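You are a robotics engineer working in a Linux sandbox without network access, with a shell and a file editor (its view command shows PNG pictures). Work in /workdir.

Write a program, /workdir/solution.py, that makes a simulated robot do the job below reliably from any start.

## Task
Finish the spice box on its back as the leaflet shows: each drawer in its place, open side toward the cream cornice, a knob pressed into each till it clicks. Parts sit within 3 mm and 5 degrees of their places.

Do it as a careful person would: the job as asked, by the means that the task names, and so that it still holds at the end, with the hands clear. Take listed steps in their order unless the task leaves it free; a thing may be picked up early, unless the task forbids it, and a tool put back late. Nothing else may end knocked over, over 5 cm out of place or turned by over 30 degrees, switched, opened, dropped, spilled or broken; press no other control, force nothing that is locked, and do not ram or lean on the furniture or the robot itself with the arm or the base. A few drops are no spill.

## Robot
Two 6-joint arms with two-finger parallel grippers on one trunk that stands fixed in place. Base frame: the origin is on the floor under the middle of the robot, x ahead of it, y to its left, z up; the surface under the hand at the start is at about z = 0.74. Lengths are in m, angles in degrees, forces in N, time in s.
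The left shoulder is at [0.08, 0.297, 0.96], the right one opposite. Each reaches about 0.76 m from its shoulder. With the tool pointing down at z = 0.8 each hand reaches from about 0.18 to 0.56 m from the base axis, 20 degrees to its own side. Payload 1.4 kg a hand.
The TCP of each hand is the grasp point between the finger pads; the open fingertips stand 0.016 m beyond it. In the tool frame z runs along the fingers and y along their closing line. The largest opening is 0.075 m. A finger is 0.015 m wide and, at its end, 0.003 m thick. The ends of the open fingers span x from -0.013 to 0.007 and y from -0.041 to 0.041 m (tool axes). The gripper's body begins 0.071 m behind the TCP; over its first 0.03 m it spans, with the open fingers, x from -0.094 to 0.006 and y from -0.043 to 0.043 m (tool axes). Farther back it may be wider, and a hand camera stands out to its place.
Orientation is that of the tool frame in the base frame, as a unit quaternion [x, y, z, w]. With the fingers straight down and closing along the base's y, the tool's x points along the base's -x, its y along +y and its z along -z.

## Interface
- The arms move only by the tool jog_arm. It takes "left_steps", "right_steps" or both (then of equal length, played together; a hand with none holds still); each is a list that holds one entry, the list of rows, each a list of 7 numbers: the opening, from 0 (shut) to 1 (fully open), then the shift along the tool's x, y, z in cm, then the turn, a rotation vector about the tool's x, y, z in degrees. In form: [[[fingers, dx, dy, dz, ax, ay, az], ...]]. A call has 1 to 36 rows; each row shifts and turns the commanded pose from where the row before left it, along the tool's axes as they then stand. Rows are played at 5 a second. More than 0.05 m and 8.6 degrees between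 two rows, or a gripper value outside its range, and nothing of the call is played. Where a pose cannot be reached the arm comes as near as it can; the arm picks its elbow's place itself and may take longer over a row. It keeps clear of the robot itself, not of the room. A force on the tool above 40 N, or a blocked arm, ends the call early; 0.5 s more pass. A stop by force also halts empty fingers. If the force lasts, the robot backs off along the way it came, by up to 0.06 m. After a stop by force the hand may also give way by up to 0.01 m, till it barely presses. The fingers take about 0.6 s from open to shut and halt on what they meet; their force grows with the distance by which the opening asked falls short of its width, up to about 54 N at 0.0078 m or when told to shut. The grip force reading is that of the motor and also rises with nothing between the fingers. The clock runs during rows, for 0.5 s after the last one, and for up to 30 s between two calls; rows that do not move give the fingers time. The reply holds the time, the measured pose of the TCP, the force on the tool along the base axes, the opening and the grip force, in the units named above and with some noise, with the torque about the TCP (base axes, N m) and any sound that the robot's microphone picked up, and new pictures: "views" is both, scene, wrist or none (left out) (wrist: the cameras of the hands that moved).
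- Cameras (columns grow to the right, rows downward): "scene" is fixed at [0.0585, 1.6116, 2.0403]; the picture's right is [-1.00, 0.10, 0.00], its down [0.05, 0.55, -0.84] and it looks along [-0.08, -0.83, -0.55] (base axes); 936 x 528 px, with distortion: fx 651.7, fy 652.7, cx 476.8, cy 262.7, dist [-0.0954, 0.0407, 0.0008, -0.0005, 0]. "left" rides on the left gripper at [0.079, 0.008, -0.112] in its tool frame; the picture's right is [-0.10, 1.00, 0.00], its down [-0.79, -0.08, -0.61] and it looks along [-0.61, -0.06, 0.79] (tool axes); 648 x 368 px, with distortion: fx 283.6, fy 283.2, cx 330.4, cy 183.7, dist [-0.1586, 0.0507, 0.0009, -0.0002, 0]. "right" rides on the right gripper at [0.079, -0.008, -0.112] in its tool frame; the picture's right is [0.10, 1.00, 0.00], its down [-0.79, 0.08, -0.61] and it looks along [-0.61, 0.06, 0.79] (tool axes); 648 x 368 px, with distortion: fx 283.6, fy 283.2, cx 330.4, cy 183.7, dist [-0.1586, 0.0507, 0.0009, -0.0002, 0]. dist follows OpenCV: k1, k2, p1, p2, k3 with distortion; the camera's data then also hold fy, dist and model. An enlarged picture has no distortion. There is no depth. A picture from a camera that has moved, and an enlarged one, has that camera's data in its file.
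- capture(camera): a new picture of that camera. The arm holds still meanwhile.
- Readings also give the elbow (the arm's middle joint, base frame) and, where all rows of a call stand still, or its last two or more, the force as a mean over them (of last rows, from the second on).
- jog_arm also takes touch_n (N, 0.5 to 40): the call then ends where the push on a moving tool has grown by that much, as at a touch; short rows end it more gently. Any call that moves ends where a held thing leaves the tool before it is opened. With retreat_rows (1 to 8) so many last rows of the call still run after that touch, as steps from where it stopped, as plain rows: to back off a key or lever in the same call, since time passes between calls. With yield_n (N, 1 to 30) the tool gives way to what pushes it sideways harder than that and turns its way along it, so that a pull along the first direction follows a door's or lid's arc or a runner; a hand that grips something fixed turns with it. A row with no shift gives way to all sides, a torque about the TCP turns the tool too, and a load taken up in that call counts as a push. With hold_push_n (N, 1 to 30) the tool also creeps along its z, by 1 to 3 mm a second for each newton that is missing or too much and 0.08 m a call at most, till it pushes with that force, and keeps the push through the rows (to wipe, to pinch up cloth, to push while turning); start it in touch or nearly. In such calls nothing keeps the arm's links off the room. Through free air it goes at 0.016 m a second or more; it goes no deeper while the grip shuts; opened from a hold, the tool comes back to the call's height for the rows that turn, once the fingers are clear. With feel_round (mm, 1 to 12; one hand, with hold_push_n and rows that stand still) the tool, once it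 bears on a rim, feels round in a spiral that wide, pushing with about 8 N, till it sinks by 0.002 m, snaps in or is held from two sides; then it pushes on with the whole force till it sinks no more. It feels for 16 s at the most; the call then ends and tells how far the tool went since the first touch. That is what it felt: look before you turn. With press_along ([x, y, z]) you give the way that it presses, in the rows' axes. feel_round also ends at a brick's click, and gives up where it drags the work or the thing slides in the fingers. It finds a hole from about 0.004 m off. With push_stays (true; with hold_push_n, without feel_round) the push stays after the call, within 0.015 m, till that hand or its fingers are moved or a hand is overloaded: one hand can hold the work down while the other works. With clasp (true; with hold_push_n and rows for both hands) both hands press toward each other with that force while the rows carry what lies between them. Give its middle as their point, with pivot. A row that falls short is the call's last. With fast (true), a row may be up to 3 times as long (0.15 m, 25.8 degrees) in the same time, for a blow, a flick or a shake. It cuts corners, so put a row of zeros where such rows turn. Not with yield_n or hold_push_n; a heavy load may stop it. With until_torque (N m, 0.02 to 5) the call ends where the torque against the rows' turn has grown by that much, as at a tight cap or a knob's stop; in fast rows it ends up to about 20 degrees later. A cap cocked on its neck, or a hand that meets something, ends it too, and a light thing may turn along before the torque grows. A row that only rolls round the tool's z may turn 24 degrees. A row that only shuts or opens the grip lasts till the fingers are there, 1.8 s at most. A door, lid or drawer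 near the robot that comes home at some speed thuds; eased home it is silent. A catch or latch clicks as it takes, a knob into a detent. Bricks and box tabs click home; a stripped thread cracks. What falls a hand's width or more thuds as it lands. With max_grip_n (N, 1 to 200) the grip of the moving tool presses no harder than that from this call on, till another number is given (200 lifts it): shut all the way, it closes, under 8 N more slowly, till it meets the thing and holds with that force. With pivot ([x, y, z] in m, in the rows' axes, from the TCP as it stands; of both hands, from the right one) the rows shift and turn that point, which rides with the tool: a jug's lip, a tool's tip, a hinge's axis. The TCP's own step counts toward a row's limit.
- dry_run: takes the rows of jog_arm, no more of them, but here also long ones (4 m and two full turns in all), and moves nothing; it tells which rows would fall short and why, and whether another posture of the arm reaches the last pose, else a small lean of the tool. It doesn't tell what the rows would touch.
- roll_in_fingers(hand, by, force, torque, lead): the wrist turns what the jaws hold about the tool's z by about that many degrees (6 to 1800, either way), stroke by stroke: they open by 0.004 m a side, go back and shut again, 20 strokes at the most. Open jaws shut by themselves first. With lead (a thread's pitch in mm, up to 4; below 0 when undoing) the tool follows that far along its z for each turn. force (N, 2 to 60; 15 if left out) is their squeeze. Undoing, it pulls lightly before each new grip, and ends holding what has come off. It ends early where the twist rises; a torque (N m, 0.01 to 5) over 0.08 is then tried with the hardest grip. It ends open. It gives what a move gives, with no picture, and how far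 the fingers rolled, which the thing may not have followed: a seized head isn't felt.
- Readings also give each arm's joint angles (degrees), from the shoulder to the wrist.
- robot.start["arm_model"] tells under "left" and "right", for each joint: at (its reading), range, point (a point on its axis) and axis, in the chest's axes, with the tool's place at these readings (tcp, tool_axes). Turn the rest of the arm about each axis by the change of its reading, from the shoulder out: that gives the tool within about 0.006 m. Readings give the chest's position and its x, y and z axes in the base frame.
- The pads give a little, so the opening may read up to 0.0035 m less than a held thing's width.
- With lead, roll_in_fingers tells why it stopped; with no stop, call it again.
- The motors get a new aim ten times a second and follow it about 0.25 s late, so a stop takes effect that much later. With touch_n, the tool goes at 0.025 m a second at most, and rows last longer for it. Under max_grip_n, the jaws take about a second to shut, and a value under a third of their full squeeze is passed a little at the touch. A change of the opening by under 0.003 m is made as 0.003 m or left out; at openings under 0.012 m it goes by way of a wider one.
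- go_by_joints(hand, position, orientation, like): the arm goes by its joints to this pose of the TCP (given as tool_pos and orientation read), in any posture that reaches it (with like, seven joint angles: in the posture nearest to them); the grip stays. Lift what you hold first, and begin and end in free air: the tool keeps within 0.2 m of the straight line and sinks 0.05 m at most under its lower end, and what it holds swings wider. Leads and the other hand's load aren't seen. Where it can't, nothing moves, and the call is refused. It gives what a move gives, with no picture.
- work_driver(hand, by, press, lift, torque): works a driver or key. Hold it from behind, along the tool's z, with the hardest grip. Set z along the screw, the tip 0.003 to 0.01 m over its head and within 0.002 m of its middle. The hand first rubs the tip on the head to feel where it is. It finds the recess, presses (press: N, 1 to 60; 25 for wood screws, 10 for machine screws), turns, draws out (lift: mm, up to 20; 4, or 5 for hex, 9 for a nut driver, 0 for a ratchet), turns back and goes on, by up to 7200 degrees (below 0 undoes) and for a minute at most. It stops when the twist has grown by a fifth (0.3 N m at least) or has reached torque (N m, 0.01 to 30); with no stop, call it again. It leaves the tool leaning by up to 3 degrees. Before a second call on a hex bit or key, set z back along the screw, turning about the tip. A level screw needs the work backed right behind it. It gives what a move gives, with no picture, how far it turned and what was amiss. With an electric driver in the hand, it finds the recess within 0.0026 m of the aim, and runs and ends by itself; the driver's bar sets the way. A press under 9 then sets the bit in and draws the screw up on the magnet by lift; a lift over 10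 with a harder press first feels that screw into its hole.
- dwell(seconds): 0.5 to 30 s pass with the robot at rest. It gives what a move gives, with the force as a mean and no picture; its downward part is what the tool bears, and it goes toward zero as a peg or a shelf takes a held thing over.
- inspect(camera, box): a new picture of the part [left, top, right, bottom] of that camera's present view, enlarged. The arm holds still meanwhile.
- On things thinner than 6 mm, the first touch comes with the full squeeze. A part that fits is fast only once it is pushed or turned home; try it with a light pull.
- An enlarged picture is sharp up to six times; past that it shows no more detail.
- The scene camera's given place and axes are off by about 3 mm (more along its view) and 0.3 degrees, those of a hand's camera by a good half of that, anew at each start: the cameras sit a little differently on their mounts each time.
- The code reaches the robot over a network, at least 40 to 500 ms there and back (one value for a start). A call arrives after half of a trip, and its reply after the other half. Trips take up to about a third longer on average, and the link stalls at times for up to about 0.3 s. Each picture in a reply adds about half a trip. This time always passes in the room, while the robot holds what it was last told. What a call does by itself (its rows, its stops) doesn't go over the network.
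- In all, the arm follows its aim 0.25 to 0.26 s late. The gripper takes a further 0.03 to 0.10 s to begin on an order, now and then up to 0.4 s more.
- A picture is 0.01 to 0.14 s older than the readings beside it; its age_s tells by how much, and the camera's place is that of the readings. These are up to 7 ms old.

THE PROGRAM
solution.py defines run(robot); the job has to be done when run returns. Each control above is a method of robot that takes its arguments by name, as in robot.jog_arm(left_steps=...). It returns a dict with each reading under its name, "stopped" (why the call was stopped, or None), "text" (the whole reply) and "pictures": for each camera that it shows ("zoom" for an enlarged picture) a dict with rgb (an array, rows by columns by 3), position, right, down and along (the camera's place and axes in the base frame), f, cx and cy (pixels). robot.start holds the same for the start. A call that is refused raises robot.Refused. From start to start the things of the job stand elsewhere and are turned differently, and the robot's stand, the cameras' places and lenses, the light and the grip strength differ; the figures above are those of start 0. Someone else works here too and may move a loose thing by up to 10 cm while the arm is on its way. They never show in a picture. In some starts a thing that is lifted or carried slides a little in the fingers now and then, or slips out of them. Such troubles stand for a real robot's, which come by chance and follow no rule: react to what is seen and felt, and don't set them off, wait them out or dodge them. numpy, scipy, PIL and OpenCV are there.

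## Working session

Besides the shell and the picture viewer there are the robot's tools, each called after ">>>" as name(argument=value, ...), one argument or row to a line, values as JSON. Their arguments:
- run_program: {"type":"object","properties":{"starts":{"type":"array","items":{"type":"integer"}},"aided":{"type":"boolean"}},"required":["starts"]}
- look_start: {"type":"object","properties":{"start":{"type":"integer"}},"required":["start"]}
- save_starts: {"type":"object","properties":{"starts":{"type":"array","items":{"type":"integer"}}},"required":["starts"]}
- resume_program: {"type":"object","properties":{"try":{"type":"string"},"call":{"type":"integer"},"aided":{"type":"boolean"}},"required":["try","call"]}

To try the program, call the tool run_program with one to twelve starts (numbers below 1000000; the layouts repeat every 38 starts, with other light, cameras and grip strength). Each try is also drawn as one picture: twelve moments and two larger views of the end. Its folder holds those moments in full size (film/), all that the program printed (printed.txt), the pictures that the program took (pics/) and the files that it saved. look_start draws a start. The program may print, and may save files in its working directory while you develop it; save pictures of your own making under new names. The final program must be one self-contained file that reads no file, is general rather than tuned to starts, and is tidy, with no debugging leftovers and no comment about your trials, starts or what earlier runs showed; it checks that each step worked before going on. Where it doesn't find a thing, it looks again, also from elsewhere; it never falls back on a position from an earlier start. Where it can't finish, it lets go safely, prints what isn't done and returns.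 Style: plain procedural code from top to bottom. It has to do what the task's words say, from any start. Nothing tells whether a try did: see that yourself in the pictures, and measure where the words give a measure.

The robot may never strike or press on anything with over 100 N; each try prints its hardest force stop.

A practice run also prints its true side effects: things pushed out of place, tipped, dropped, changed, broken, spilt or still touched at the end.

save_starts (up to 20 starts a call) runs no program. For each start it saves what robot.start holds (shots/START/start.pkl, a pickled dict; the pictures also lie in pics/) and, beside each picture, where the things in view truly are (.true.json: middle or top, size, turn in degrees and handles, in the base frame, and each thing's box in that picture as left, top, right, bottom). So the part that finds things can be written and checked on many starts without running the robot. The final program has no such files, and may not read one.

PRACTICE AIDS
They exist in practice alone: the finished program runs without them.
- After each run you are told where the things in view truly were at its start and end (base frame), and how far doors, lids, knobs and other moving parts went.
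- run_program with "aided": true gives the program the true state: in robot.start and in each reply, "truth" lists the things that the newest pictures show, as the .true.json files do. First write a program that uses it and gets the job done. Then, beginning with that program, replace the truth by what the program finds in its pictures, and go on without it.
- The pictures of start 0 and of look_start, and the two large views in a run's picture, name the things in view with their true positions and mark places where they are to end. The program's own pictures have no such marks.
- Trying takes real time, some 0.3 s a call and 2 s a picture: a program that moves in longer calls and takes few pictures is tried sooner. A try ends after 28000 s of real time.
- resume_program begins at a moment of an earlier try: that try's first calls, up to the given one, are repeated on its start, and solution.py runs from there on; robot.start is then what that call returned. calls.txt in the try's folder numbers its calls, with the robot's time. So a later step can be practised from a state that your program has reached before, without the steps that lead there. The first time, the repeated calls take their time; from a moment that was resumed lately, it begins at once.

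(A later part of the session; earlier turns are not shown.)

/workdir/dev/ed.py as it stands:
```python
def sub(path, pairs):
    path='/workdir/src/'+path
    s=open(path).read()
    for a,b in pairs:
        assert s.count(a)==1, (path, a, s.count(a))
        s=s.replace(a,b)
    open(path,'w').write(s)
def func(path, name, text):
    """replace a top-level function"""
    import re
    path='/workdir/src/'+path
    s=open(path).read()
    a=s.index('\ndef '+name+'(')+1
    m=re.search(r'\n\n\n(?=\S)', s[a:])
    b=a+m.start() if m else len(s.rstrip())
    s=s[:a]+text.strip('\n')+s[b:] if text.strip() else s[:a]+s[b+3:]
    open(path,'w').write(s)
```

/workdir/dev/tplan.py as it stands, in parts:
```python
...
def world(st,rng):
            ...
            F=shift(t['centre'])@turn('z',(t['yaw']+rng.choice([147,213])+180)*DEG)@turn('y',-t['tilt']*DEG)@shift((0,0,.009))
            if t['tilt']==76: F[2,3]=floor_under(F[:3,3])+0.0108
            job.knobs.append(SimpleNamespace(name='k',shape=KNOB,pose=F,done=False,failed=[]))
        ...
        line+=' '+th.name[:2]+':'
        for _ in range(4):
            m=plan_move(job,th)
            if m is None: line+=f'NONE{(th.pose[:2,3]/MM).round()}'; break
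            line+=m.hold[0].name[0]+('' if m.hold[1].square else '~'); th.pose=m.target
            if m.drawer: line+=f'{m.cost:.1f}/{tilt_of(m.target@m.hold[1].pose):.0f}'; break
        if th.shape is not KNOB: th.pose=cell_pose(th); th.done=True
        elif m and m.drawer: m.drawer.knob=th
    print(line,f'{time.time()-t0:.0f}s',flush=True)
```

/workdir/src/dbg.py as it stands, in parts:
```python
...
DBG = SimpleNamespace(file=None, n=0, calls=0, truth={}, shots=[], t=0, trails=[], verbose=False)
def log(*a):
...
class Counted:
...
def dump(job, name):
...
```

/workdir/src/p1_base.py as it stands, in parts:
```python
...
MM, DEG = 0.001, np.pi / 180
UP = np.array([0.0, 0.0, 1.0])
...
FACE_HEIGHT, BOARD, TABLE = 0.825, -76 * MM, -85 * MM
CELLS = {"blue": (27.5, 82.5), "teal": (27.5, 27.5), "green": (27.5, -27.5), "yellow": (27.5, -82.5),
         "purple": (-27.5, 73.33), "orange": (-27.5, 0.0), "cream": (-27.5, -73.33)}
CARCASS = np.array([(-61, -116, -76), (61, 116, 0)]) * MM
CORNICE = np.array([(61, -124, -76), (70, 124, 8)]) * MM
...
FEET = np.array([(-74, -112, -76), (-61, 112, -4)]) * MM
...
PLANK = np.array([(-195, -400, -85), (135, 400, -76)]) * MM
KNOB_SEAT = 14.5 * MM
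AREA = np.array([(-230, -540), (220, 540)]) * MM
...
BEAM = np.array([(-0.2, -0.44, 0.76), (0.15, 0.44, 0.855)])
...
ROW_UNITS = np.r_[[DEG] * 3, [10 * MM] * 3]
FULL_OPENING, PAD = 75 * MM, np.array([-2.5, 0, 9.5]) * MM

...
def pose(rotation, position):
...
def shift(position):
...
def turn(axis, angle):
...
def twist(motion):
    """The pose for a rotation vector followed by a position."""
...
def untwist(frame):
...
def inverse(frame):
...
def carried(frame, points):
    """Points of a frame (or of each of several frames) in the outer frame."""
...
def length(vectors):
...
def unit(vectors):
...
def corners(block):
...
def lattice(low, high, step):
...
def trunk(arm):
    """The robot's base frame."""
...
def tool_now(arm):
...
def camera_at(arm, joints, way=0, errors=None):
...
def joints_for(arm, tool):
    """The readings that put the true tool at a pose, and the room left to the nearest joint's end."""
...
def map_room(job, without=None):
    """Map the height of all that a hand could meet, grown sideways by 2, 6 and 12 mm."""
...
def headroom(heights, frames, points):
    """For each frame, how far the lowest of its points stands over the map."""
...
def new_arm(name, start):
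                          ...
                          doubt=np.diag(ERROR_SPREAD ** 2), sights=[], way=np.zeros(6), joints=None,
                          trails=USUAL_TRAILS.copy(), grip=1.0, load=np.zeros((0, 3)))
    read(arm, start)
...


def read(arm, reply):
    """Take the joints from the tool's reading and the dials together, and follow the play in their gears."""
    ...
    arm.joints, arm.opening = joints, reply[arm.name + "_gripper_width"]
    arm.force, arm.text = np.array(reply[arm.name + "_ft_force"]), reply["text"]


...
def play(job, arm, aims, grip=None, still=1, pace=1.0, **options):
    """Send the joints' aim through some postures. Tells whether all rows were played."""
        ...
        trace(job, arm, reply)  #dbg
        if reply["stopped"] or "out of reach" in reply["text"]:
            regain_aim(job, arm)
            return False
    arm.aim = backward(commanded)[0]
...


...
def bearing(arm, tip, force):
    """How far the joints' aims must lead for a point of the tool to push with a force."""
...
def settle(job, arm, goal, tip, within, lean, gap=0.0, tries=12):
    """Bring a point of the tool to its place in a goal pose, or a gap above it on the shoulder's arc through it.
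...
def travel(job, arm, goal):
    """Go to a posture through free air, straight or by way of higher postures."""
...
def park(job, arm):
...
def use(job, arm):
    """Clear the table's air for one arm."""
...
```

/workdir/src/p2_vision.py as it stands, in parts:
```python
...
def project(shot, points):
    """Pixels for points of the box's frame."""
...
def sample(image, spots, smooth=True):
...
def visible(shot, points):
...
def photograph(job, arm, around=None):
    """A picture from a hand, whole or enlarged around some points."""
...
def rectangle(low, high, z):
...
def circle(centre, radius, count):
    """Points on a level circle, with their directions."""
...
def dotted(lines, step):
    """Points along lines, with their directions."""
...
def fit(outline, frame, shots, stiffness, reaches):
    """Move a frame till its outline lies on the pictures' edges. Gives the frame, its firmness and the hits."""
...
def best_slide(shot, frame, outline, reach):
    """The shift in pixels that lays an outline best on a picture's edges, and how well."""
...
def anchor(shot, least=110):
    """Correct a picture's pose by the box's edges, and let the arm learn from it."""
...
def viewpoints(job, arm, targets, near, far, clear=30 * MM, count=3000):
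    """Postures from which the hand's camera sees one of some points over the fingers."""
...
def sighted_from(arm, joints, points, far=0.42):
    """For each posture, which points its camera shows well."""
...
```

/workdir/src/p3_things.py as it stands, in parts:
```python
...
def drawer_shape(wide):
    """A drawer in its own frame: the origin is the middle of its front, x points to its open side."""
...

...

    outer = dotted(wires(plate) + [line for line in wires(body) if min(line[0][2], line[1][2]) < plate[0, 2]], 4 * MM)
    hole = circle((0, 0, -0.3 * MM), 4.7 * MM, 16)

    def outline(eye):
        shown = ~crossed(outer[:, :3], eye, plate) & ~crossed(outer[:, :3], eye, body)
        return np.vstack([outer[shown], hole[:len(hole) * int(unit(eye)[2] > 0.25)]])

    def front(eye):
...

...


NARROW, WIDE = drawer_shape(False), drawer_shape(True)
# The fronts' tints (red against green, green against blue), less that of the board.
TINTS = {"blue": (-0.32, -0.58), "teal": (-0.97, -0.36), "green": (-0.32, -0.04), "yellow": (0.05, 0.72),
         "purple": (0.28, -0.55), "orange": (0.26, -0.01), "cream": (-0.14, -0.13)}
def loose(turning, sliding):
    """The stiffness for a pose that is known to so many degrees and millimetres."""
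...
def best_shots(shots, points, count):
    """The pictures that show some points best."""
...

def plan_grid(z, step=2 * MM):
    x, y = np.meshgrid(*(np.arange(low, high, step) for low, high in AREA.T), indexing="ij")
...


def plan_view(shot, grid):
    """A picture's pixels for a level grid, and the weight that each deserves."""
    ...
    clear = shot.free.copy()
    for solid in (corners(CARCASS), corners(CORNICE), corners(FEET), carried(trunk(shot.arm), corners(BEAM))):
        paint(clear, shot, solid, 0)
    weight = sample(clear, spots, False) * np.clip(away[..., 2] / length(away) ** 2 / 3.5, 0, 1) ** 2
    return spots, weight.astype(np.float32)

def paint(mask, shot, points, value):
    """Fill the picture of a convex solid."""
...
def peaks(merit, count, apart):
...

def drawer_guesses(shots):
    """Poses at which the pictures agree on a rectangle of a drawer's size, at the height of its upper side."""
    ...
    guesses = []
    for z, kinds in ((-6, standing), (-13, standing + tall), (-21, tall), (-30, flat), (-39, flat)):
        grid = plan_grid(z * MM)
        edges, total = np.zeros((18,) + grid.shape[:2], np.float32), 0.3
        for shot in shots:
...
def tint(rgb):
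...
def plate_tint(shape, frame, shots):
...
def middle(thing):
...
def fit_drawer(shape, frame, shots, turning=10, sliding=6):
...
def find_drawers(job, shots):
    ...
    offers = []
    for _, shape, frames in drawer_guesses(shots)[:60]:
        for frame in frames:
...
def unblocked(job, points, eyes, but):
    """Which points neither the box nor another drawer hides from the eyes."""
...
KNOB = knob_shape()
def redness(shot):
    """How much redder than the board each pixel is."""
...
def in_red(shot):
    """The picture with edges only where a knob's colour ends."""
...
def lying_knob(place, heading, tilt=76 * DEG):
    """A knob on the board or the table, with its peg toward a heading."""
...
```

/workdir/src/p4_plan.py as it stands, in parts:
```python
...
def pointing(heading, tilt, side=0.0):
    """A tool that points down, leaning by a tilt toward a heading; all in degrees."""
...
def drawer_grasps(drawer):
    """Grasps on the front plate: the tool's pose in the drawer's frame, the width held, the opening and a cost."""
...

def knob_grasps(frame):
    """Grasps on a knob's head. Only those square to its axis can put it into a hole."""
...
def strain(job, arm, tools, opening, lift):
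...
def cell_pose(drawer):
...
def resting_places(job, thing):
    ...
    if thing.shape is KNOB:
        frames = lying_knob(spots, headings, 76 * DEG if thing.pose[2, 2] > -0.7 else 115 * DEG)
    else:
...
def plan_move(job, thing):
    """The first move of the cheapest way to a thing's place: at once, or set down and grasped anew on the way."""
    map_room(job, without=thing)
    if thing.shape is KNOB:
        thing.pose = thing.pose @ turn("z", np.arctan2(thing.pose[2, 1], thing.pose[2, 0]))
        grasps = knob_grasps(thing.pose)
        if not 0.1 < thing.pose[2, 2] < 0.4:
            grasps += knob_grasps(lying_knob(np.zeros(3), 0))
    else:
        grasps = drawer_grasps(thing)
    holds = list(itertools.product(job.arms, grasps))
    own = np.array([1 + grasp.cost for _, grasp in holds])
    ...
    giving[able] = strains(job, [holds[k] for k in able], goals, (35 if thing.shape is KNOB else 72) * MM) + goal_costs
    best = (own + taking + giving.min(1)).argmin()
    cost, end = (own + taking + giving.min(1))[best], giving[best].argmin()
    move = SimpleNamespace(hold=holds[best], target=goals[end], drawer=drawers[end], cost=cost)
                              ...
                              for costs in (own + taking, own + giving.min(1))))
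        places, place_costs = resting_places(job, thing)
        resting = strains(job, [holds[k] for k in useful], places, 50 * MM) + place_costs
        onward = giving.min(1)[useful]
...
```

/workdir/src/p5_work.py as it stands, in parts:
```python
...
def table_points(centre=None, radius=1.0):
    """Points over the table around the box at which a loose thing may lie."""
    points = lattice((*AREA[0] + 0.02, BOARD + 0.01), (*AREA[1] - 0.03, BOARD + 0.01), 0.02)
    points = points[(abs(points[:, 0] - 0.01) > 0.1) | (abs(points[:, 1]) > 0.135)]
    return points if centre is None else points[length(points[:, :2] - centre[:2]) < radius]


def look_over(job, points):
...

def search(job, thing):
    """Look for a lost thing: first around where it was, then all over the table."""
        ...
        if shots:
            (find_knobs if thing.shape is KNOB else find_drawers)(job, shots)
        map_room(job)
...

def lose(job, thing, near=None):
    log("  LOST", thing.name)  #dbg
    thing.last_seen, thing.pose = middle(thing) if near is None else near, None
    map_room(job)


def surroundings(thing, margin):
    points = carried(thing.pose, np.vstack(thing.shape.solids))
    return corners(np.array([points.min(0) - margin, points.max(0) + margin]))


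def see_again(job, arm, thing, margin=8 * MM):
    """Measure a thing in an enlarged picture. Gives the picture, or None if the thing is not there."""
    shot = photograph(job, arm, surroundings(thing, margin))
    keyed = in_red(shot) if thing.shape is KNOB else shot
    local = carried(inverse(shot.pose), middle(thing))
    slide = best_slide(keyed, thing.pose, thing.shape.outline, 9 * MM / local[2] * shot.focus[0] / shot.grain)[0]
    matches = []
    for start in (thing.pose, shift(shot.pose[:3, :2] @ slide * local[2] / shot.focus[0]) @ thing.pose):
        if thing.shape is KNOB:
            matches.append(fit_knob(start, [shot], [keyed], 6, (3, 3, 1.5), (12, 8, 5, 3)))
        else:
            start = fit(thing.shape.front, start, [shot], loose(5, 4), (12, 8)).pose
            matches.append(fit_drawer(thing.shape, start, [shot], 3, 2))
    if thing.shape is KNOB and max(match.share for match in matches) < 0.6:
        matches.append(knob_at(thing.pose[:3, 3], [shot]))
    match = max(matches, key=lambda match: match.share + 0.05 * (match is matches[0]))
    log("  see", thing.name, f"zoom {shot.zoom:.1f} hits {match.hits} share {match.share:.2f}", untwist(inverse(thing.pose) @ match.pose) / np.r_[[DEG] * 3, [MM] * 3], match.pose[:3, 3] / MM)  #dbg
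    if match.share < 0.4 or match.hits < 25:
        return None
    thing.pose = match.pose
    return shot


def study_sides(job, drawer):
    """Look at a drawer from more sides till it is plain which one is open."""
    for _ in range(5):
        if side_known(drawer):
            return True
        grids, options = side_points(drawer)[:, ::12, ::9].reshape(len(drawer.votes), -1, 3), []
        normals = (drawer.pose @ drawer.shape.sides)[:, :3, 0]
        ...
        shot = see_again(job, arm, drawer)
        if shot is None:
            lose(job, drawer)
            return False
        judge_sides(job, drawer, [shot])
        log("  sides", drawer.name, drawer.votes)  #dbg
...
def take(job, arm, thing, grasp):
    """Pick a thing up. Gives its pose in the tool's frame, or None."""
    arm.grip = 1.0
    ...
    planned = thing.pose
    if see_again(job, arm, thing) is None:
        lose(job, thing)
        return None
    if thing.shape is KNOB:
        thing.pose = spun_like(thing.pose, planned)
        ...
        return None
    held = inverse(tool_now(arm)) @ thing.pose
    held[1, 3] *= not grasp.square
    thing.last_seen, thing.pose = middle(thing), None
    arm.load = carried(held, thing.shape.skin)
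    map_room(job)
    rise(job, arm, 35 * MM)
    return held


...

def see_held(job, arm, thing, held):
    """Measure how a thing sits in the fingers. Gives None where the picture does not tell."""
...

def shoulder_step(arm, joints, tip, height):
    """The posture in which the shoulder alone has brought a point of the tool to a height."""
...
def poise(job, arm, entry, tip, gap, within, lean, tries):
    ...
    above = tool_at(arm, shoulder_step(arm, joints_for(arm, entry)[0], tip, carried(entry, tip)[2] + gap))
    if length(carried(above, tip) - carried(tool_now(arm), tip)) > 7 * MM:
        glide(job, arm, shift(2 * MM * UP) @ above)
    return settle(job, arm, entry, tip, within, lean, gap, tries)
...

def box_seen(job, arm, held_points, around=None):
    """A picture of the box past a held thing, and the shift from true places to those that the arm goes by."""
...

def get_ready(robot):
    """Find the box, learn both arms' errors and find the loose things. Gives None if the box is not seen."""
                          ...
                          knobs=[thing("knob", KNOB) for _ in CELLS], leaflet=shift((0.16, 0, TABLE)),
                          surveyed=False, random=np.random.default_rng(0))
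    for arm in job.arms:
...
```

```bash
cd /workdir/dev && python3 - <<'EOF'
from ed import *
sub('p1_base.py', [
('''FULL_OPENING, PAD = 75 * MM, np.array([-2.5, 0, 9.5]) * MM''','''FULL_OPENING, PAD, FINGERTIP = 75 * MM, np.array([-2.5, 0, 9.5]) * MM, np.array([-2.5, 0, 16]) * MM'''),
('''KNOB_SEAT = 14.5 * MM''','''KNOB_SEAT, PEG_END, DRAWER_FOOT = 14.5 * MM, -24.5 * MM * UP, -70 * MM * UP'''),
('''grip=1.0, load=np.zeros((0, 3)))''','''grip=1.0, load=np.zeros((0, 3)), snaps=0)'''),
('''    arm.force, arm.text = np.array(reply[arm.name + "_ft_force"]), reply["text"]
''','''    arm.snaps += any(sound in line for line in reply["text"].splitlines() if line.startswith("heard")
                     for sound in ("snap", "click"))
    arm.force, arm.text = np.array(reply[arm.name + "_ft_force"]), reply["text"]  #dbg
'''),
('''        if reply["stopped"] or "out of reach" in reply["text"]:
''','''        if reply["stopped"] or "out of reach" in reply["text"]:
            arm.halted = carried(tool_now(arm), PAD)
'''),
])
# ---- things
sub('p3_things.py', [
('''NARROW, WIDE = drawer_shape(False), drawer_shape(True)''','''HOLE = circle((0, 0, -0.3 * MM), 4.7 * MM, 16)
NARROW, WIDE = drawer_shape(False), drawer_shape(True)'''),
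('''    hole = circle((0, 0, -0.3 * MM), 4.7 * MM, 16)
''',''),
('hole[:len(hole) * int','HOLE[:len(HOLE) * int'),
('''    for solid in (corners(CARCASS), corners(CORNICE), corners(FEET), carried(trunk(shot.arm), corners(BEAM))):
        paint(clear, shot, solid, 0)
''','''    for solid in (corners(CARCASS), corners(CORNICE), corners(FEET), carried(trunk(shot.arm), corners(BEAM))):
        if grid[..., 2].min() < 0:
            paint(clear, shot, solid, 0)
'''),
('''    for z, kinds in ((-6, standing), (-13, standing + tall), (-21, tall), (-30, flat), (-39, flat)):
        grid = plan_grid(z * MM)
''','''    levels = [(-6, standing), (-13, standing + tall), (-21, tall), (-30, flat), (-39, flat)]
    for z, kinds in levels + [(46, flat), (64, tall), (70, standing)] * dropped:
        grid = plan_grid(z * MM, AREA if z < 0 else CARCASS[:, :2] + [[-0.05], [0.05]])
'''),
('def drawer_guesses(shots):','def drawer_guesses(shots, dropped):'),
('drawer_guesses(shots)[:60]','drawer_guesses(shots, job.surveyed)[:60]'),
])
func('p3_things.py','plan_grid','''
def plan_grid(z, area=AREA):
    x, y = np.meshgrid(*(np.arange(low, high, 2 * MM) for low, high in area.T), indexing="ij")
    return np.dstack([x, y, np.full_like(x, z)]).astype(np.float32)
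''')
func('p3_things.py','floor_under','''
def over_block(points, block):
    return ((points[..., :2] > block[0, :2]) & (points[..., :2] < block[1, :2])).all(-1)


def floor_under(points):
    return np.where(over_block(points, CARCASS), 0, np.where(over_block(points, PLANK), BOARD, TABLE))
''')
func('p3_things.py','fit_knob','''
def slid(shape, frame, shot, reach, level=True):
    """A pose, moved by up to a reach to where a picture's edges suit it best."""
    centre, eye = carried(frame, shape.middle), shot.pose[:3, 3]
    scale = carried(inverse(shot.pose), centre)[2] / shot.focus[0]
    move = shot.pose[:3, :2] @ best_slide(shot, frame, shape.outline, min(reach / scale / shot.grain, 50))[0] * scale
    ray = unit(centre + move - eye)
    return shift(move - ray * move[2] / ray[2] if level and ray[2] < -0.3 else move) @ frame


def fit_knob(frame, shots, keys, turning, sliding):
    """Fit a knob first by its colour's outline and then by all its edges."""
    match = fit(KNOB.outline, frame, keys, loose((turning, turning, 0.1), sliding), (6, 4, 3))
    return fit(KNOB.outline, match.pose, shots, loose((turning, turning, 0.1), 1.5), (2, 2))


def keyed(place, shots):
    """The pictures in which a knob at a place stands out best; the box is too much like it in colour."""
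    return shots if place[2] > -20 * MM else [in_red(shot) for shot in shots]
''')
func('p3_things.py','knob_at','''
def knob_at(place, shots, reach=0.0):
    """The best fit of a knob with its head near a place, turned any way."""
    keys = keyed(place, shots)
    starts = list(lying_knob([place] * 10, np.arange(10) * np.pi / 5))
    starts += [shift(-3.6 * MM * UP) @ lying_knob(place, 0, np.pi), shift(13.9 * MM * UP) @ lying_knob(place, 0, 0)]
    if reach and shots:
        starts += [slid(KNOB, start, keys[0], reach) for start in starts]
    matches = [fit(KNOB.outline, start, keys, loose((20, 20, 0.1), 3), (6, 4, 3)) for start in starts]
    matches.sort(key=lambda match: -match.share)
    return max((fit_knob(match.pose, shots, keys, 10, 2) for match in matches[:4]), key=lambda match: match.share)


def red_spots(job, shots):
    """Places on the board and the table at which the pictures agree on a knob's colour."""
    grid = plan_grid(0)
    grid[..., 2] = np.minimum(floor_under(grid), BOARD) + 10 * MM
    merit, total = 0, 0.15
    for shot in shots:
        covered = SimpleNamespace(**{**vars(shot), "free": shot.free.copy()})
        for drawer in job.drawers:
            if drawer.pose is not None:
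                paint(covered.free, shot, carried(drawer.pose, corners(drawer.shape.block + [[-MM], [MM]])), 0)
        spots, weight = plan_view(covered, grid)
        merit, total = merit + weight * np.clip(sample(redness(shot), spots), 0, 0.2), total + weight
    merit = cv2.GaussianBlur(merit / total, (0, 0), 2.5)
    return [(grid[peak].astype(float), merit[peak]) for peak in peaks(merit * (merit > 0.06), 16, 9)]


def odd_spots(job, shots):
    """Places on the filled box at which something covers part of a drawer's front."""
    spots = []
    for drawer in job.drawers:
        half = drawer.shape.plate[1, :2] - 2 * MM
        grid = plan_grid(0, np.array([-half, half]) + np.array(CELLS[drawer.name]) * MM)
        views = [(sample(shot.rgb, project(shot, grid)), visible(shot, grid), shot.arm) for shot in shots]
        odd = [np.where(shown, length(tint(rgb) - arm.board_tint - TINTS[drawer.name]), np.nan)
               for rgb, shown, arm in views if shown.mean() > 0.6]
        if drawer.done and odd:
            odd = cv2.GaussianBlur(np.nan_to_num(np.fmin.reduce(odd)).astype(np.float32), (0, 0), 2)
            spots += [(grid[peak] + 10 * MM * UP, 0.1) for peak in peaks(odd * (odd > 0.18), 2, 7)]
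    return spots
''')
func('p3_things.py','find_knobs','''
def is_new(job, frame):
    return all(knob.pose is None or length(middle(knob) - carried(frame, KNOB.middle)) > 15 * MM for knob in job.knobs)


def find_knobs(job, shots):
    """Give poses to lost knobs where the pictures plainly show one, and note the hunches that remain."""
    offers = []
    for place, merit in red_spots(job, shots) + odd_spots(job, shots):
        near = [shot for shot in shots if unblocked(job, place, shot.pose[:3, 3], None)]
        near = best_shots(near, place + lattice((-1, -1, 0), (1, 1, 0), 1) * 12 * MM, 5)
        match = knob_at(place, near, 16 * MM * (place[2] > 0))
        log("   spot", place / MM, f"{merit:.3f} {match.share:.2f} {match.hits}", match.pose[:3, 3] / MM, match.pose[:3, 2])  #dbg
        likely = 3 * MM < match.pose[2, 3] - floor_under(place) < 28 * MM
        offers.append((match.share * likely, merit, match.pose if likely else lying_knob(place, 0)))
    job.hunches = []
    for share, _, frame in sorted(offers, key=lambda offer: -offer[0] - 3 * offer[1]):
        lost = [knob for knob in job.knobs if knob.pose is None]
        if lost and share > 0.58 and frame[2, 3] < -20 * MM and is_new(job, frame):
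            lost[0].pose = frame
        else:
            job.hunches.append(frame)
''')
# ---- plan
func('p4_plan.py','knob_grasps','''
def knob_grasps(job, frame):
    """Grasps on a lying knob's head. Only those square to its axis can put it into a hole."""
    level = inverse(frame) @ shift(frame[:3, 3]) @ turn("z", np.arctan2(-frame[1, 2], -frame[0, 2]))
    grasps = []
    for heading, tilt, roll, high in itertools.product((0, 180), range(-30, 52, 6), (0, -14, 14), (0, 2.5 * MM)):
        tool = turn("z", roll * DEG) @ level @ pointing(heading, tilt) @ shift(-PAD - high * UP)
        grasps += [SimpleNamespace(pose=tool, width=21 * MM, opening=opening * MM, square=True,
                                   cost=0.1 * (roll != 0) + 0.15 * (high > 0) + 0.15 * (opening < 30))
                   for opening in (34, 27)]
    for heading, tilt, side, high in job.random.uniform((0, -20, -22, -1), (360, 50, 22, 3), (1200, 4)):
        across = abs(np.sin(heading * DEG))
        tool = level @ shift((7 * MM * across, 0, 0)) @ pointing(heading, tilt, side) @ shift(-PAD - high * MM * UP)
        grasps.append(SimpleNamespace(pose=tool, width=21 * MM, opening=(29 + 5 * round(3 * across)) * MM, square=False,
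                                      cost=0.4 + 0.2 * across + abs(side) / 70 + max(high, 0) / 15))
    return grasps
''')
sub('p4_plan.py', [
('lying_knob(spots, headings, 76 * DEG if thing.pose[2, 2] > -0.7 else 115 * DEG)','lying_knob(spots, headings)'),
('''    map_room(job, without=thing)
    if thing.shape is KNOB:
        thing.pose = thing.pose @ turn("z", np.arctan2(thing.pose[2, 1], thing.pose[2, 0]))
        grasps = knob_grasps(thing.pose)
        if not 0.1 < thing.pose[2, 2] < 0.4:
            grasps += knob_grasps(lying_knob(np.zeros(3), 0))
    else:
        grasps = drawer_grasps(thing)
''','''    if thing.shape is KNOB:
        if abs(thing.pose[2, 2]) > 0.85:
            return None
        thing.pose = thing.pose @ turn("z", np.arctan2(thing.pose[2, 1], thing.pose[2, 0]))
        grasps = knob_grasps(job, thing.pose)
        if not 0.1 < thing.pose[2, 2] < 0.4:
            grasps += [grasp for grasp in knob_grasps(job, lying_knob(np.zeros(3), 0)) if grasp.square]
    else:
        grasps = drawer_grasps(thing)
    map_room(job, without=thing)
'''),
('''    best = (own + taking + giving.min(1)).argmin()
''','''    if thing.shape is KNOB:
        giving += np.array([0.5 * np.clip(grasp.pose[2, 2] + 0.7, 0, 1) for _, grasp in holds])[:, None]
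    best = (own + taking + giving.min(1)).argmin()
'''),
('''        places, place_costs = resting_places(job, thing)
''','''        useful = useful if thing.shape is KNOB else np.arange(len(holds))
        places, place_costs = resting_places(job, thing)
'''),
])
s=open('/workdir/src/p4_plan.py').read()
s+='''

def any_way(job, count):
    """Tools that lean by up to 60 degrees and are turned any way."""
    heading, lean, spin = job.random.uniform(0, (2 * np.pi, 1.1, 2 * np.pi), (count, 3)).T
    return turn("z", heading) @ turn("y", np.pi - lean ** 0.5) @ turn("z", spin)


def plan_nudge(job, thing):
    """An arm and the poses between which its shut fingers push a thing to where it is easier to grasp."""
    centre, tools, options = middle(thing), any_way(job, 2500), []
    skin = carried(thing.pose, thing.shape.skin) - centre
    floor = centre[2] + skin[:, 2].min()
    height = 0.6 * (centre[2] - floor) + 7 * MM * (thing.shape is KNOB and thing.pose[2, 2] < -0.85)
    ways = circle(np.zeros(3), 1, 16)[:, :3]
    backs = centre * (1, 1, 0) + (floor + height) * UP + ways * ((skin @ ways.T).min(0)[:, None] - 9 * MM)
    starts = [[strain(job, arm, shift(back) @ tools @ shift(-FINGERTIP), 0, 30 * MM) for arm in job.arms]
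              for back in backs]
    map_room(job, without=thing)
    for way, back, costs in zip(ways, backs, starts):
        path = centre + np.outer((15, 30, 45), way * MM)
        inward = abs(path[-1, :2]) < np.maximum(abs(centre[:2]), (0.18 if centre[0] < 0 else 0.12, 0.38)) + 2 * MM
        if not inward.all() or headroom(job.heights[0], shift(path), skin * (0.5, 0.5, 1)).min() < -4 * MM:
            continue
        ease = sum(np.isfinite(strain(job, arm, shift(path[-1]) @ tools[:800] @ shift(-PAD), opening, 30 * MM)).sum()
                   * share for arm in job.arms for opening, share in ((0, 0.2), (34 * MM, 1)))
        for arm, cost in zip(job.arms, costs):
            able = np.argsort(cost)[:min(np.isfinite(cost).sum(), 150)]
            poses = shift(back + np.outer((0, 25, 50), way * MM))[:, None] @ tools[able] @ shift(-FINGERTIP)
            cost = cost[able] + sum(strain(job, arm, later, 0, 30 * MM) for later in poses[1:])
            cost += 0.5 * abs(tools[able, :3, 1] @ way) - np.log(1 + ease) + job.random.uniform(0, 0.4)
            options += [(cost.min(), arm, poses[::2, cost.argmin()])] if np.isfinite(cost).any() else []
    map_room(job)
    return min(options, key=lambda option: option[0])[1:] if options else None
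'''
open('/workdir/src/p4_plan.py','w').write(s)
EOF
cd /workdir/src && python3 - <<'EOF'
s=open('p5_work.py').read()
a=s.index('def search('); b=s.index('def study_sides(')
s=s[:a]+'''def lose(job, thing, near=None):
    log("  LOST", thing.name)  #dbg
    thing.last_seen, thing.pose = middle(thing) if near is None else near, None
    map_room(job)


def surroundings(thing, margin):
    points = carried(thing.pose, np.vstack(thing.shape.solids))
    return corners(np.array([points.min(0) - margin, points.max(0) + margin]))


def fit_near(shape, frame, shot, level=True):
    """The better of a shape's fits in one picture: from a pose, and from where the edges draw that pose."""
    key = keyed(frame[:3, 3], [shot])[0] if shape is KNOB and level else shot
    matches = []
    for start in (frame, slid(shape, frame, key, 9 * MM, level)):
        if shape is KNOB:
            matches.append(fit_knob(start, [shot], [key], 6, (3, 3, 1.5) if level else 2))
        else:
            start = fit(shape.front, start, [shot], loose(5, 4), (12, 8)).pose
            matches.append(fit_drawer(shape, start, [shot], 3, 2))
    return matches[int(matches[1].share > matches[0].share + 0.05)]


def see_again(job, arm, thing, margin=10 * MM):
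    """Measure a loose thing in an enlarged picture. Gives the picture, or None if the thing is not there."""
    shot = photograph(job, arm, surroundings(thing, margin))
    match = fit_near(thing.shape, thing.pose, shot)
    if thing.shape is KNOB and match.share < 0.7:
        match = max(match, knob_at(thing.pose[:3, 3], [shot], margin + 6 * MM), key=lambda match: match.share)
    log("  see", thing.name, f"zoom {shot.zoom:.1f} hits {match.hits} share {match.share:.2f}", untwist(inverse(thing.pose) @ match.pose) / np.r_[[DEG] * 3, [MM] * 3], match.pose[:3, 3] / MM)  #dbg
    if match.share < (0.58 if thing.shape is KNOB else 0.45) or match.hits < 25:
        lose(job, thing)
        return None
    thing.pose = match.pose
    return shot


def look_closer(job, thing, margin):
    """Measure a loose thing from a place that shows it whole. Tells whether it is there."""
    points, options = surroundings(thing, 3 * MM), []
    points = points[points[:, 2] > middle(thing)[2]]
    for arm in job.arms:
        postures = viewpoints(job, arm, middle(thing), 0.16, 0.34)
        eyes = camera_at(arm, postures)[:, None, :3, 3]
        shown = (sighted_from(arm, postures, points) & unblocked(job, points, eyes, thing)).mean(1)
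        gain = 3 * shown + unit(eyes[:, 0] - middle(thing))[:, 2] - 2 * length(eyes[:, 0] - middle(thing))
        options += [(gain.max() + 0.4 * (arm is job.active), arm, postures[gain.argmax()])] if len(gain) else []
    if not options:
        lose(job, thing)
        return False
    _, arm, posture = max(options, key=lambda option: option[0])
    use(job, arm)
    set_fingers(job, arm, FULL_OPENING, travelling=True)
    travel(job, arm, posture)
    return see_again(job, arm, thing, margin) is not None


def search(job, thing):
    """Look for a lost thing: around where it was, then all over the table; follow up hunches on the way."""
    near = [] if thing.last_seen is None else [table_points(thing.last_seen, 0.15)]
    for points in [None] * (not near) + near + [table_points()]:
        if points is not None and len(points):
            job.surveyed = False
            map_room(job)
            shots = look_over(job, points)
            job.surveyed = True
            if shots:
                (find_knobs if thing.shape is KNOB else find_drawers)(job, shots)
        for hunch in job.hunches[:8 * (thing.shape is KNOB)]:
            if thing.pose is None and is_new(job, hunch):
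                job.hunches, thing.pose = [other for other in job.hunches if other is not hunch], hunch
                map_room(job)
                if look_closer(job, thing, 14 * MM):
                    found, thing.pose = thing.pose, None
                    thing.pose = found if is_new(job, found) else None
        map_room(job)
        if thing.pose is not None:
            return True
    thing.last_seen = None
    return False


'''+s[b:]
s=s.replace('''    set_fingers(job, arm, FULL_OPENING, travelling=True)
''','')
s=s.replace('''    points = points[(abs(points[:, 0] - 0.01) > 0.1) | (abs(points[:, 1]) > 0.135)]
    return points if centre is None else points[length(points[:, :2] - centre[:2]) < radius]
''','''    points = points[(abs(points[:, 0] - 0.01) > 0.1) | (abs(points[:, 1]) > 0.135)]
    points = np.vstack([points, lattice((-0.05, -0.1, 0.01), (0.05, 0.1, 0.01), 0.02)])
    return points if centre is None else points[length(points[:, :2] - centre[:2]) < radius]
''').replace('''Points over the table around the box at which a loose thing may lie.''','Points over the table and the box at which a loose thing may lie.')
s=s.replace('''        if shot is None:
            lose(job, drawer)
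            return False
        judge_sides''','''        if shot is None:
            return False
        judge_sides''')
s=s.replace('''    if see_again(job, arm, thing) is None:
        lose(job, thing)
        return None
''','''    if see_again(job, arm, thing) is None:
        return None
''')
a=s.index('def see_held('); b=s.index('def shoulder_step(')
s=s[:a]+'''def see_held(job, arm, hold, also=()):
    """Measure anew how a thing sits in the fingers. Gives the picture, or None where that does not tell."""
    shape = hold.thing.shape
    points = carried(tool_now(arm) @ hold.seat, np.vstack(shape.solids))
    shot = photograph(job, arm, np.vstack([corners(np.array([points.min(0), points.max(0)]) + [[-6 * MM], [6 * MM]]), *also]))
    matches = []
    for pivot in (0, 8, -8, 18, -18, 32, -32):
        start = shot.tool @ shift(PAD) @ turn("y", pivot * DEG) @ shift(-PAD) @ hold.seat
        match = fit_near(shape, start, shot, False)
        askew = untwist(inverse(shot.tool) @ match.pose @ inverse(hold.seat))
        matches.append((match.share - length(askew[[0, 2]]) * (shape is not KNOB) - 0.1 * abs(askew[1]), match))
        if matches[-1][0] > 0.68:
            break
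    merit, match = max(matches, key=lambda match: match[0])
    log("  held", hold.thing.name, f"zoom {shot.zoom:.1f} hits {match.hits} share {match.share:.2f} of {len(matches)}", untwist(inverse(shot.tool @ hold.seat) @ match.pose) / np.r_[[DEG] * 3, [MM] * 3])  #dbg
    if merit < 0.45 or match.hits < 20:
        return None
    seat = inverse(shot.tool) @ match.pose
    hold.seat = spun_like(seat, hold.seat) if shape is KNOB else seat
    arm.load = carried(hold.seat, shape.skin)
    return shot


def set_down(job, arm, hold, target):
    """Stand or lay a held thing on the board."""
    thing, grasp = hold.thing, hold.grasp
    travel(job, arm, over(job, arm, target @ inverse(hold.seat), 25 * MM))
    if holds(arm, grasp) and grasp.square:
        see_held(job, arm, hold)
    if not holds(arm, grasp):
        return False
    tool, centre = target @ inverse(hold.seat), hold.seat[:3, 3]
    tool = shift((BOARD - carried(tool, arm.load)[:, 2].min()) * UP) @ tool
    glide(job, arm, shift(5 * MM * UP) @ tool)
    settle(job, arm, shift(4 * MM * UP) @ tool, centre, 2.5 * MM, 1.5 * DEG, tries=3)
    dip(job, arm, centre, carried(tool, centre)[2] - MM)
    thing.pose = tool_now(arm) @ hold.seat
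    let_go(job, arm, grasp.opening)
    map_room(job)
    rise(job, arm, 35 * MM)
    set_fingers(job, arm, FULL_OPENING)
    see_again(job, arm, thing, 20 * MM)
    return True


def put_away(job, arm, hold):
    """Empty the hand after a mishap: set down what it still holds, or note where it lost it."""
    rise(job, arm, 25 * MM)
    if arm.opening > 4 * MM:
        hold.grasp = SimpleNamespace(**{**vars(hold.grasp), "width": arm.opening})
        places, costs = resting_places(job, hold.thing)
        costs = costs + strain(job, arm, places @ inverse(hold.seat), hold.grasp.opening, 40 * MM)
        costs = np.minimum(costs, 50 - np.minimum(joints_for(arm, places @ inverse(hold.seat))[1], 0.2))
        if set_down(job, arm, hold, places[costs.argmin()]):
            return
    let_go(job, arm, FULL_OPENING)
    lose(job, hold.thing, arm.halted)
    rise(job, arm, 70 * MM)


def nudge(job, thing):
    """Push a thing that no grasp can take. Tells whether a way to do so was found."""
    if not look_closer(job, thing, 14 * MM):
        return True
    push = plan_nudge(job, thing)
    if push is None:
        return False
    arm, (start, end) = push
    log("NUDGE", thing.name, arm.name, carried(start, FINGERTIP) / MM, carried(end, FINGERTIP) / MM, start[:3, 2])  #dbg
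    use(job, arm)
    set_fingers(job, arm, 0)
    travel(job, arm, over(job, arm, start, 25 * MM))
    glide(job, arm, shift(2 * MM * UP) @ start)
    if settle(job, arm, start, FINGERTIP, 2 * MM, 3 * DEG, tries=4):
        glide(job, arm, end, 0.15)
        thing.pose = shift(0.8 * (end - start)[:3, 3]) @ thing.pose
    rise(job, arm, 35 * MM)
    set_fingers(job, arm, FULL_OPENING)
    map_room(job)
    look_closer(job, thing, 25 * MM)
    return True


'''+s[b:]
s=s.replace('''    """Pick a thing up. Gives its pose in the tool's frame, or None."""''','''    """Pick a thing up. Gives the hold: the thing, the grasp and the thing's seat in the tool's frame; or None."""''')
s=s.replace('''    held = inverse(tool_now(arm)) @ thing.pose
    held[1, 3] *= not grasp.square
    thing.last_seen, thing.pose = middle(thing), None
    arm.load = carried(held, thing.shape.skin)
    map_room(job)
    rise(job, arm, 35 * MM)
    return held
''','''    seat = inverse(tool_now(arm)) @ thing.pose
    seat[1, 3] *= not grasp.square
    arm.halted, arm.load, thing.pose = middle(thing), carried(seat, thing.shape.skin), None
    map_room(job)
    rise(job, arm, 35 * MM)
    return SimpleNamespace(thing=thing, grasp=grasp, seat=seat)
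''')
s=s.replace('''    if length(carried(above, tip) - carried(tool_now(arm), tip)) > 7 * MM:
''','''    if (length(carried(above, tip) - carried(tool_now(arm), tip)) > 7 * MM
            or length(untwist(inverse(above) @ tool_now(arm))[:3]) > 2 * lean):
''')
a=s.index('def box_seen('); b=s.index('def get_ready(')
s=s[:a]+'''def box_seen(job, arm):
    """Look at the box past the hand's load. Gives the shift from true places to those that the arm goes by."""
    shot = photograph(job, arm)
    for offset in np.eye(3)[:len(arm.load)] * 3 * MM:
        paint(shot.free, shot, carried(shot.tool, np.vstack([arm.load + offset, arm.load - offset])), 0)
    return camera_at(arm, shot.joints, shot.way) @ shot.seat @ inverse(shot.pose) if anchor(shot, 80) else np.eye(4)


def leaning(toe, way, aside, height, tilt):
    """A drawer's pose over its cell, leaning toward a lower corner that stands aside from the cell's; mm and degrees."""
    lean = twist(np.r_[np.cross(UP, way) * tilt * DEG, 0, 0, 0])
    return shift(toe * (1, 1, 0) + (aside * way + height * UP) * MM) @ lean @ shift(-toe)


def insert_drawer(job, arm, hold, target):
    """Dip one corner of a held drawer into its cell, push it into the cell's corner, right it and lower it."""
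    drawer, grasp, tried = hold.thing, hold.grasp, np.zeros(4)
    ways = np.array([(1, 1, 0), (1, -1, 0), (-1, 1, 0), (-1, -1, 0)])
    toes = drawer.shape.block[1] * ways + DRAWER_FOOT
    travel(job, arm, over(job, arm, shift(-DRAWER_FOOT) @ cell_pose(drawer) @ inverse(hold.seat), 14 * MM, 6 * MM))
    for _ in range(4):
        if not holds(arm, grasp):
            return False
        drift = box_seen(job, arm)
        see_held(job, arm, hold)
        cell, hand = drift @ cell_pose(drawer), inverse(hold.seat)
        entries = cell @ np.array([leaning(toe, way, -3, 0, 6) for toe, way in zip(toes, ways)]) @ hand
        costs = strain(job, arm, entries, grasp.opening, 8 * MM) + tried + job.random.uniform(0, 0.1, 4)
        if np.isinf(costs.min()) or not -19 * MM < carried(hand, PAD)[2] < -MM:
            return False
        best = costs.argmin()
        toe, way, tip = toes[best], ways[best], carried(hold.seat, toes[best])
        tried[best] += 0.5
        glide(job, arm, shift(10 * MM * UP) @ entries[best])
        poise(job, arm, entries[best], tip, 6 * MM, 1.6 * MM, 1.2 * DEG, 4)
        if not holds(arm, grasp):
            return False
        dip(job, arm, tip, cell[2, 3] - 7 * MM)
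        push = bearing(arm, tip, 1.7 * way - UP)
        if play(job, arm, arm.aim + push, pace=0.1, still=2):
            for height in (-8, -18):
                glide(job, arm, cell @ leaning(toe, way, 0, height, 0) @ hand, 0.1, push=push)
        depth = -carried(inverse(cell) @ tool_now(arm) @ hold.seat, toes)[:, 2].max()
        log("  entered", way, depth / MM, (carried(inverse(cell) @ tool_now(arm), tip) - toe) / MM, arm.force)  #dbg
        if depth > 8 * MM and holds(arm, grasp):
            glide(job, arm, shift(max(carried(hand, FINGERTIP)[2] * -1 - 13 * MM, 0) * UP) @ drift @ target @ hand, 0.15,
                  push=0 * push)
            log("  lowered", untwist(inverse(drift @ target) @ tool_now(arm) @ hold.seat) / np.r_[[DEG] * 3, [MM] * 3], arm.force)  #dbg
            if (inverse(cell) @ tool_now(arm) @ hold.seat)[2, 3] < 42 * MM:
                let_go(job, arm, grasp.width + 8 * MM)
                drawer.pose = cell_pose(drawer)
                map_room(job)
                rise(job, arm, 35 * MM)
                return True
        play(job, arm, arm.joints)
        glide(job, arm, shift(86 * MM * UP) @ cell @ hand)
    return False


def press(job, arm, thing, top, forces):
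    """Press on a point of a thing with the shut fingers, harder and harder till something snaps."""
    tools = shift(top) @ pointing(*lattice((0, 0), (345, 32), 8).T) @ shift(-FINGERTIP)
    map_room(job, without=thing)
    costs = [strain(job, other, shift(3 * MM * UP) @ tools, 0, 15 * MM) + 0.7 * length(tools[:, :2, 2])
             + 0.3 * (other is not arm) for other in job.arms]
    map_room(job)
    choice, best = np.unravel_index(np.argmin(costs), np.shape(costs))
    arm, tool = job.arms[choice], tools[best]
    snaps = arm.snaps
    if np.isfinite(np.min(costs)):
        use(job, arm)
        set_fingers(job, arm, 0)
        travel(job, arm, over(job, arm, tool, 15 * MM, 6 * MM))
        tool = box_seen(job, arm) @ tool
        poise(job, arm, tool, FINGERTIP, 7 * MM, 1.3 * MM, 3 * DEG, 4)
        dip(job, arm, FINGERTIP, carried(tool, FINGERTIP)[2] - 2 * MM)
        touch = arm.aim
        for force in forces:
            ok = arm.snaps == snaps and play(job, arm, touch + bearing(arm, FINGERTIP, -force * UP), pace=0.12, still=3)
            if ok: log("  press", force, (carried(tool_now(arm), FINGERTIP) - carried(tool, FINGERTIP)) / MM, arm.force)  #dbg
            if not ok:
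                break
        play(job, arm, touch, pace=0.25)
        rise(job, arm, 30 * MM)
    return arm, arm.snaps > snaps


def height_in_cell(job, arm, drawer):
    """How far a drawer stands out of its cell; None where the picture does not show it there."""
    set_fingers(job, arm, FULL_OPENING)
    cell = box_seen(job, arm) @ cell_pose(drawer)
    shot = photograph(job, arm, carried(cell, corners(drawer.shape.plate * (1.2, 1.2, -3))))
    outline = np.vstack([dotted(rectangle(*drawer.shape.plate, 0), 3 * MM), HOLE])
    matches = [fit(lambda eye: outline, shift(height * MM * UP) @ cell, [shot], loose(0.5, (0.5, 0.5, 2)), (4, 3, 2))
               for height in range(0, 46, 3)]
    match = max(matches, key=lambda match: match.hits - 300 * match.pose[2, 3])
    unlike = length(plate_tint(drawer.shape, match.pose, [shot]) - TINTS[drawer.name])
    log("  in cell", f"share {match.share:.2f} {match.hits} unlike {unlike:.2f}", (inverse(cell) @ match.pose)[:3, 3] / MM)  #dbg
    return (inverse(cell) @ match.pose)[2, 3] if match.share > 0.4 else None


def seat_drawer(job, arm, drawer):
    """See that a drawer has slid home, and push it there if it sticks."""
    for _ in range(4):
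        height = height_in_cell(job, arm, drawer)
        if height is None:
            lose(job, drawer)
            return False
        if height < 2 * MM:
            drawer.pose = cell_pose(drawer)
            map_room(job)
            return True
        drawer.pose = shift(height * UP) @ cell_pose(drawer)
        arm, _ = press(job, arm, drawer, drawer.pose[:3, 3] - (12 * MM, 0, 0), (5, 9))
    return False


# ---------------------------------------------------------------- the knobs

def insert_knob(job, arm, hold, target):
    """Set a held knob's peg into a drawer's hole and let it go. The pictures tell least along the view."""
    grasp, mouth = hold.grasp, shift(-PEG_END - KNOB_SEAT * UP) @ target
    low = 48 * MM - (mouth @ inverse(hold.seat) @ arm.mount)[2, 3]
    for along, across in ((0, 0), (1.8, 0), (-1.8, 0), (0, 0), (3, 0.8), (-3, -0.8), (0, 1.5), (0, -1.5)):
        if across == 0 == along:
            travel(job, arm, over(job, arm, mouth @ inverse(hold.seat), max(low, 10 * MM), 6 * MM))
            hole = box_seen(job, arm) @ shift(target[:3, 3] * (1, 1, 0))
        for _ in range(2):
            if not holds(arm, grasp):
                return False
            shot = see_held(job, arm, hold, [carried(hole, HOLE[:, :3] * 2)])
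            if shot is not None and shot.pose[2, 3] > 25 * MM:
                match = fit(lambda eye: HOLE, hole, [shot], loose(0.1, (0.25, 0.25, 0.12)), (7, 4, 2, 2))
                log("  hole", match.share, (match.pose - hole)[:3, 3] / MM)  #dbg
                hole = match.pose if match.share > 0.55 else hole
            view = unit((hole - tool_now(arm) @ arm.mount)[:3, 3] * (1, 1, 0))
            aim = hole[:3, 3] - target[:3, 3] * (1, 1, 0) + (along * view + across * np.cross(UP, view)) * MM
            entry, tip = shift(aim) @ mouth @ inverse(hold.seat), carried(hold.seat, PEG_END)
            if np.isinf(strain(job, arm, entry[None], 27 * MM, 6 * MM)[0]):
                return False
            poise(job, arm, entry, tip, 4 * MM, 0.7 * MM, 2 * DEG, 4)
        dip(job, arm, tip, hole[2, 3] - 9 * MM)
        touch = arm.aim
        play(job, arm, touch + bearing(arm, tip, -2.5 * UP), pace=0.15, still=2)
        depth = hole[2, 3] - carried(tool_now(arm), tip)[2]
        log("  peg", (along, across), (carried(tool_now(arm), tip) - hole[:3, 3]) / MM, arm.force)  #dbg
        if depth > 5.5 * MM and holds(arm, grasp):
            play(job, arm, arm.joints, pace=0.25)
            let_go(job, arm, min(grasp.opening, 31 * MM))
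            hold.thing.pose = target
            map_room(job)
            rise(job, arm, 25 * MM)
            return True
        play(job, arm, arm.joints, pace=0.25)
        glide(job, arm, shift(9 * MM * UP) @ entry)
    return False


def stands_in_hole(job, arm, knob, seat):
    set_fingers(job, arm, FULL_OPENING)
    knob.pose = seat
    if see_again(job, arm, knob) is None:
        return False
    miss = knob.pose[:3, 3] - seat[:3, 3]
    if knob.pose[2, 2] < 0.95 or length(miss[:2]) > 6 * MM or miss[2] > 7 * MM:
        map_room(job)
        return False
    knob.pose = seat
    return True


def seat_knob(job, arm, knob, seat, snaps):
    """Press a knob that stands in its hole till it has snapped in."""
    for _ in range(4):
        if not stands_in_hole(job, arm, knob, seat):
            return False
        if sum(other.snaps for other in job.arms) > snaps:
            return True
        arm = press(job, arm, knob, seat[:3, 3] + 8 * MM * UP, (16, 22, 28))[0]
    return False


# ---------------------------------------------------------------- the job

def place(job, thing):
    """Bring one thing to its place, by as many moves as it takes."""
    for _ in range(10):
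        if thing.pose is None and not search(job, thing):
            return False
        if thing.shape is not KNOB and not study_sides(job, thing):
            continue
        move = plan_move(job, thing)
        if move is None:
            if nudge(job, thing):
                continue
            return False
        arm, grasp = move.hold
        log("MOVE", thing.name, arm.name, f"cost {move.cost:.2f}", "to", move.drawer and move.drawer.name, thing.pose[:3, 3] / MM, move.target[:3, 3] / MM, "tilt", np.arccos(-0.9999 * (thing.pose @ grasp.pose)[2, 2]) // DEG, np.arccos(-0.9999 * (move.target @ grasp.pose)[2, 2]) // DEG, grasp.square, DBG.t)  #dbg
        use(job, arm)
        hold, snaps = take(job, arm, thing, grasp), sum(other.snaps for other in job.arms)
        if hold is None:
            continue
        step = set_down if move.drawer is None else insert_knob if thing.shape is KNOB else insert_drawer
        if not step(job, arm, hold, move.target):
            put_away(job, arm, hold)
        elif step is insert_drawer and seat_drawer(job, arm, thing):
            return True
        elif step is insert_knob and seat_knob(job, arm, thing, move.target, snaps):
            move.drawer.knob = thing
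            return True
    return False


'''+s[b:]
s=s.replace("surveyed=False, random","surveyed=False, hunches=[], random")
s=s.replace("shift(max(carried(hand, FINGERTIP)[2] * -1 - 13 * MM, 0) * UP)","shift(max(-carried(hand, FINGERTIP)[2] - 14 * MM, 0) * UP)")
open('p5_work.py','w').write(s)
EOF
cat > p6_run.py <<'EOF'


def do_all(job, things):
    """Place some things, the farthest first; come back to those that fail."""
    for _ in range(3):
        left = [thing for thing in things if not thing.done]
        while left:
            left.sort(key=lambda thing: np.inf if thing.pose is None else -thing.pose[0, 3] * (thing.shape is KNOB))
            thing = left.pop(0)
            thing.done = place(job, thing)
            log("RESULT", thing.name, thing.done, DBG.t)  #dbg
            dump(job, f"d{DBG.calls}")  #dbg


def run(robot):
    robot = Counted(robot)  #dbg
    job = get_ready(robot)
    if job is None:
        print("Nothing is done: the spice box was not found.")
        return
    dump(job, "ready")  #dbg
    do_all(job, job.drawers)
    do_all(job, job.knobs[:sum(drawer.done for drawer in job.drawers)])
    park(job, job.active)
    for drawer in job.drawers:
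        if not drawer.done or drawer.knob is None:
            print(f"Not done: the {drawer.name} drawer", "has no knob." if drawer.done else "is not in its place.")
    import resource; print(DBG.calls, DBG.t, resource.getrusage(0).ru_maxrss // 1000, "MB", round(time.process_time()), "s cpu")  #dbg
EOF
cd /workdir && bash b.sh p6_run && cd dev && python3 - <<'EOF'
s=open('tplan.py').read()
s=s.replace("for _ in range(4):","for _ in range(7):").replace("""            if m is None: line+=f'NONE{(th.pose[:2,3]/MM).round()}'; break
""","""            if m is None:
                p=plan_nudge(job,th)
                if p is None: line+=f'NONE{(th.pose[:2,3]/MM).round()}'; break
                d=(p[1][1]-p[1][0])[:3,3]*0.8; line+=f'N{p[0].name[0]}{(th.pose[:2,3]/MM).round()}{(d[:2]/MM).round()}'
                th.pose=lying_knob(th.pose[:3,3]+d,job.random.uniform(0,6.3)) if th.shape is KNOB else shift(d)@th.pose; map_room(job); continue
""")
open('tplan.py','w').write(s)
EOF
(python3 tplan.py 13 14 0 2 > /tmp/a.txt &  python3 tplan.py 18 21 7 9 > /tmp/b.txt; wait); cat /tmp/a.txt /tmp/b.txt
```

```text
1985 lines
13 0.465 -0.028 bl:r1.7/36 te:l1.1/24 gr:r1.1/24 ye:lr1.1/36 pu:r1.1/24 or:l1.1/24 cr:lrr1.0/12 k:l1.1/28 k:r1.2/64 k:ll1.0/46 k:r1.2/70 k:l2.0/58 k:r1.9/52 6s
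14 0.515 0.022 bl:r1.4/60 te:l1.2/24 gr:r1.7/48 ye:l1.3/48 pu:r1.3/48 or:ll1.1/24 cr:lll1.2/36 k:l1.2/64 k:l1.1/58 k:l~l1.0/46 k:r1.3/28 k:r1.0/46 k:l1.3/52 k:l2.0/52 6s
0 0.515 -0.028 bl:rr1.3/48 te:l1.2/36 gr:r1.6/28 ye:l1.4/60 pu:r1.3/36 or:l1.2/36 cr:lr1.3/48 k:NONE[190.   1.] k:r1.1/34 k:l1.1/34 k:r1.1/34 k:r1.6/46 k:r~l1.3/46 k:r1.5/76 6s
2 0.465 -0.028 bl:r1.5/36 te:ll1.1/24 gr:r1.1/24 ye:l1.3/48 pu:rr1.1/24 or:ll1.1/24 cr:ll1.1/36 k:Nl[ 43. 416.][40.  0.]l1.8/70 k:r2.2/64 k:r1.2/58 k:r1.1/64 k:ll1.3/46 k:r1.3/52 k:l~l1.3/46 7s
18 0.415 -0.028 bl:r1.5/24 te:l1.6/12 gr:r1.0/12 ye:l1.6/75 pu:rr1.0/12 or:l1.0/12 cr:l1.3/24 k:r~r1.0/46 k:r1.0/34 k:r2.1/64 k:l1.2/46 k:ll1.0/46 k:l1.8/64 k:NONE[-197. -234.] 7s
21 0.415 -0.078 bl:r1.1/12 te:l1.1/24 gr:r1.4/0 ye:lrr1.0/0 pu:r1.0/0 or:l1.1/24 cr:l1.5/36 k:l1.1/28 k:l1.2/70 k:l~l1.0/46 k:r1.0/46 k:r2.3/58 k:r1.7/64 k:ll1.3/28 6s
7 0.465 -0.178 bl:r1.1/12 te:lr1.1/12 gr:r1.0/12 ye:lr1.0/12 pu:r1.0/0 or:r1.3/24 cr:r1.1/24 k:r1.1/46 k:l1.0/42 k:l~r1.1/46 k:r1.1/58 k:rr1.3/28 k:NONE[-169.   70.] k:r~r1.3/28 8s
9 0.415 -0.078 bl:r1.1/12 te:r1.3/36 gr:r1.4/0 ye:r2.1/60 pu:r1.1/12 or:lr1.1/24 cr:l1.3/36 k:r~r1.0/28 k:l1.1/40 k:r1.0/46 k:r1.1/34 k:r1.3/34 k:l1.3/46 k:r~r1.3/46 5s
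```

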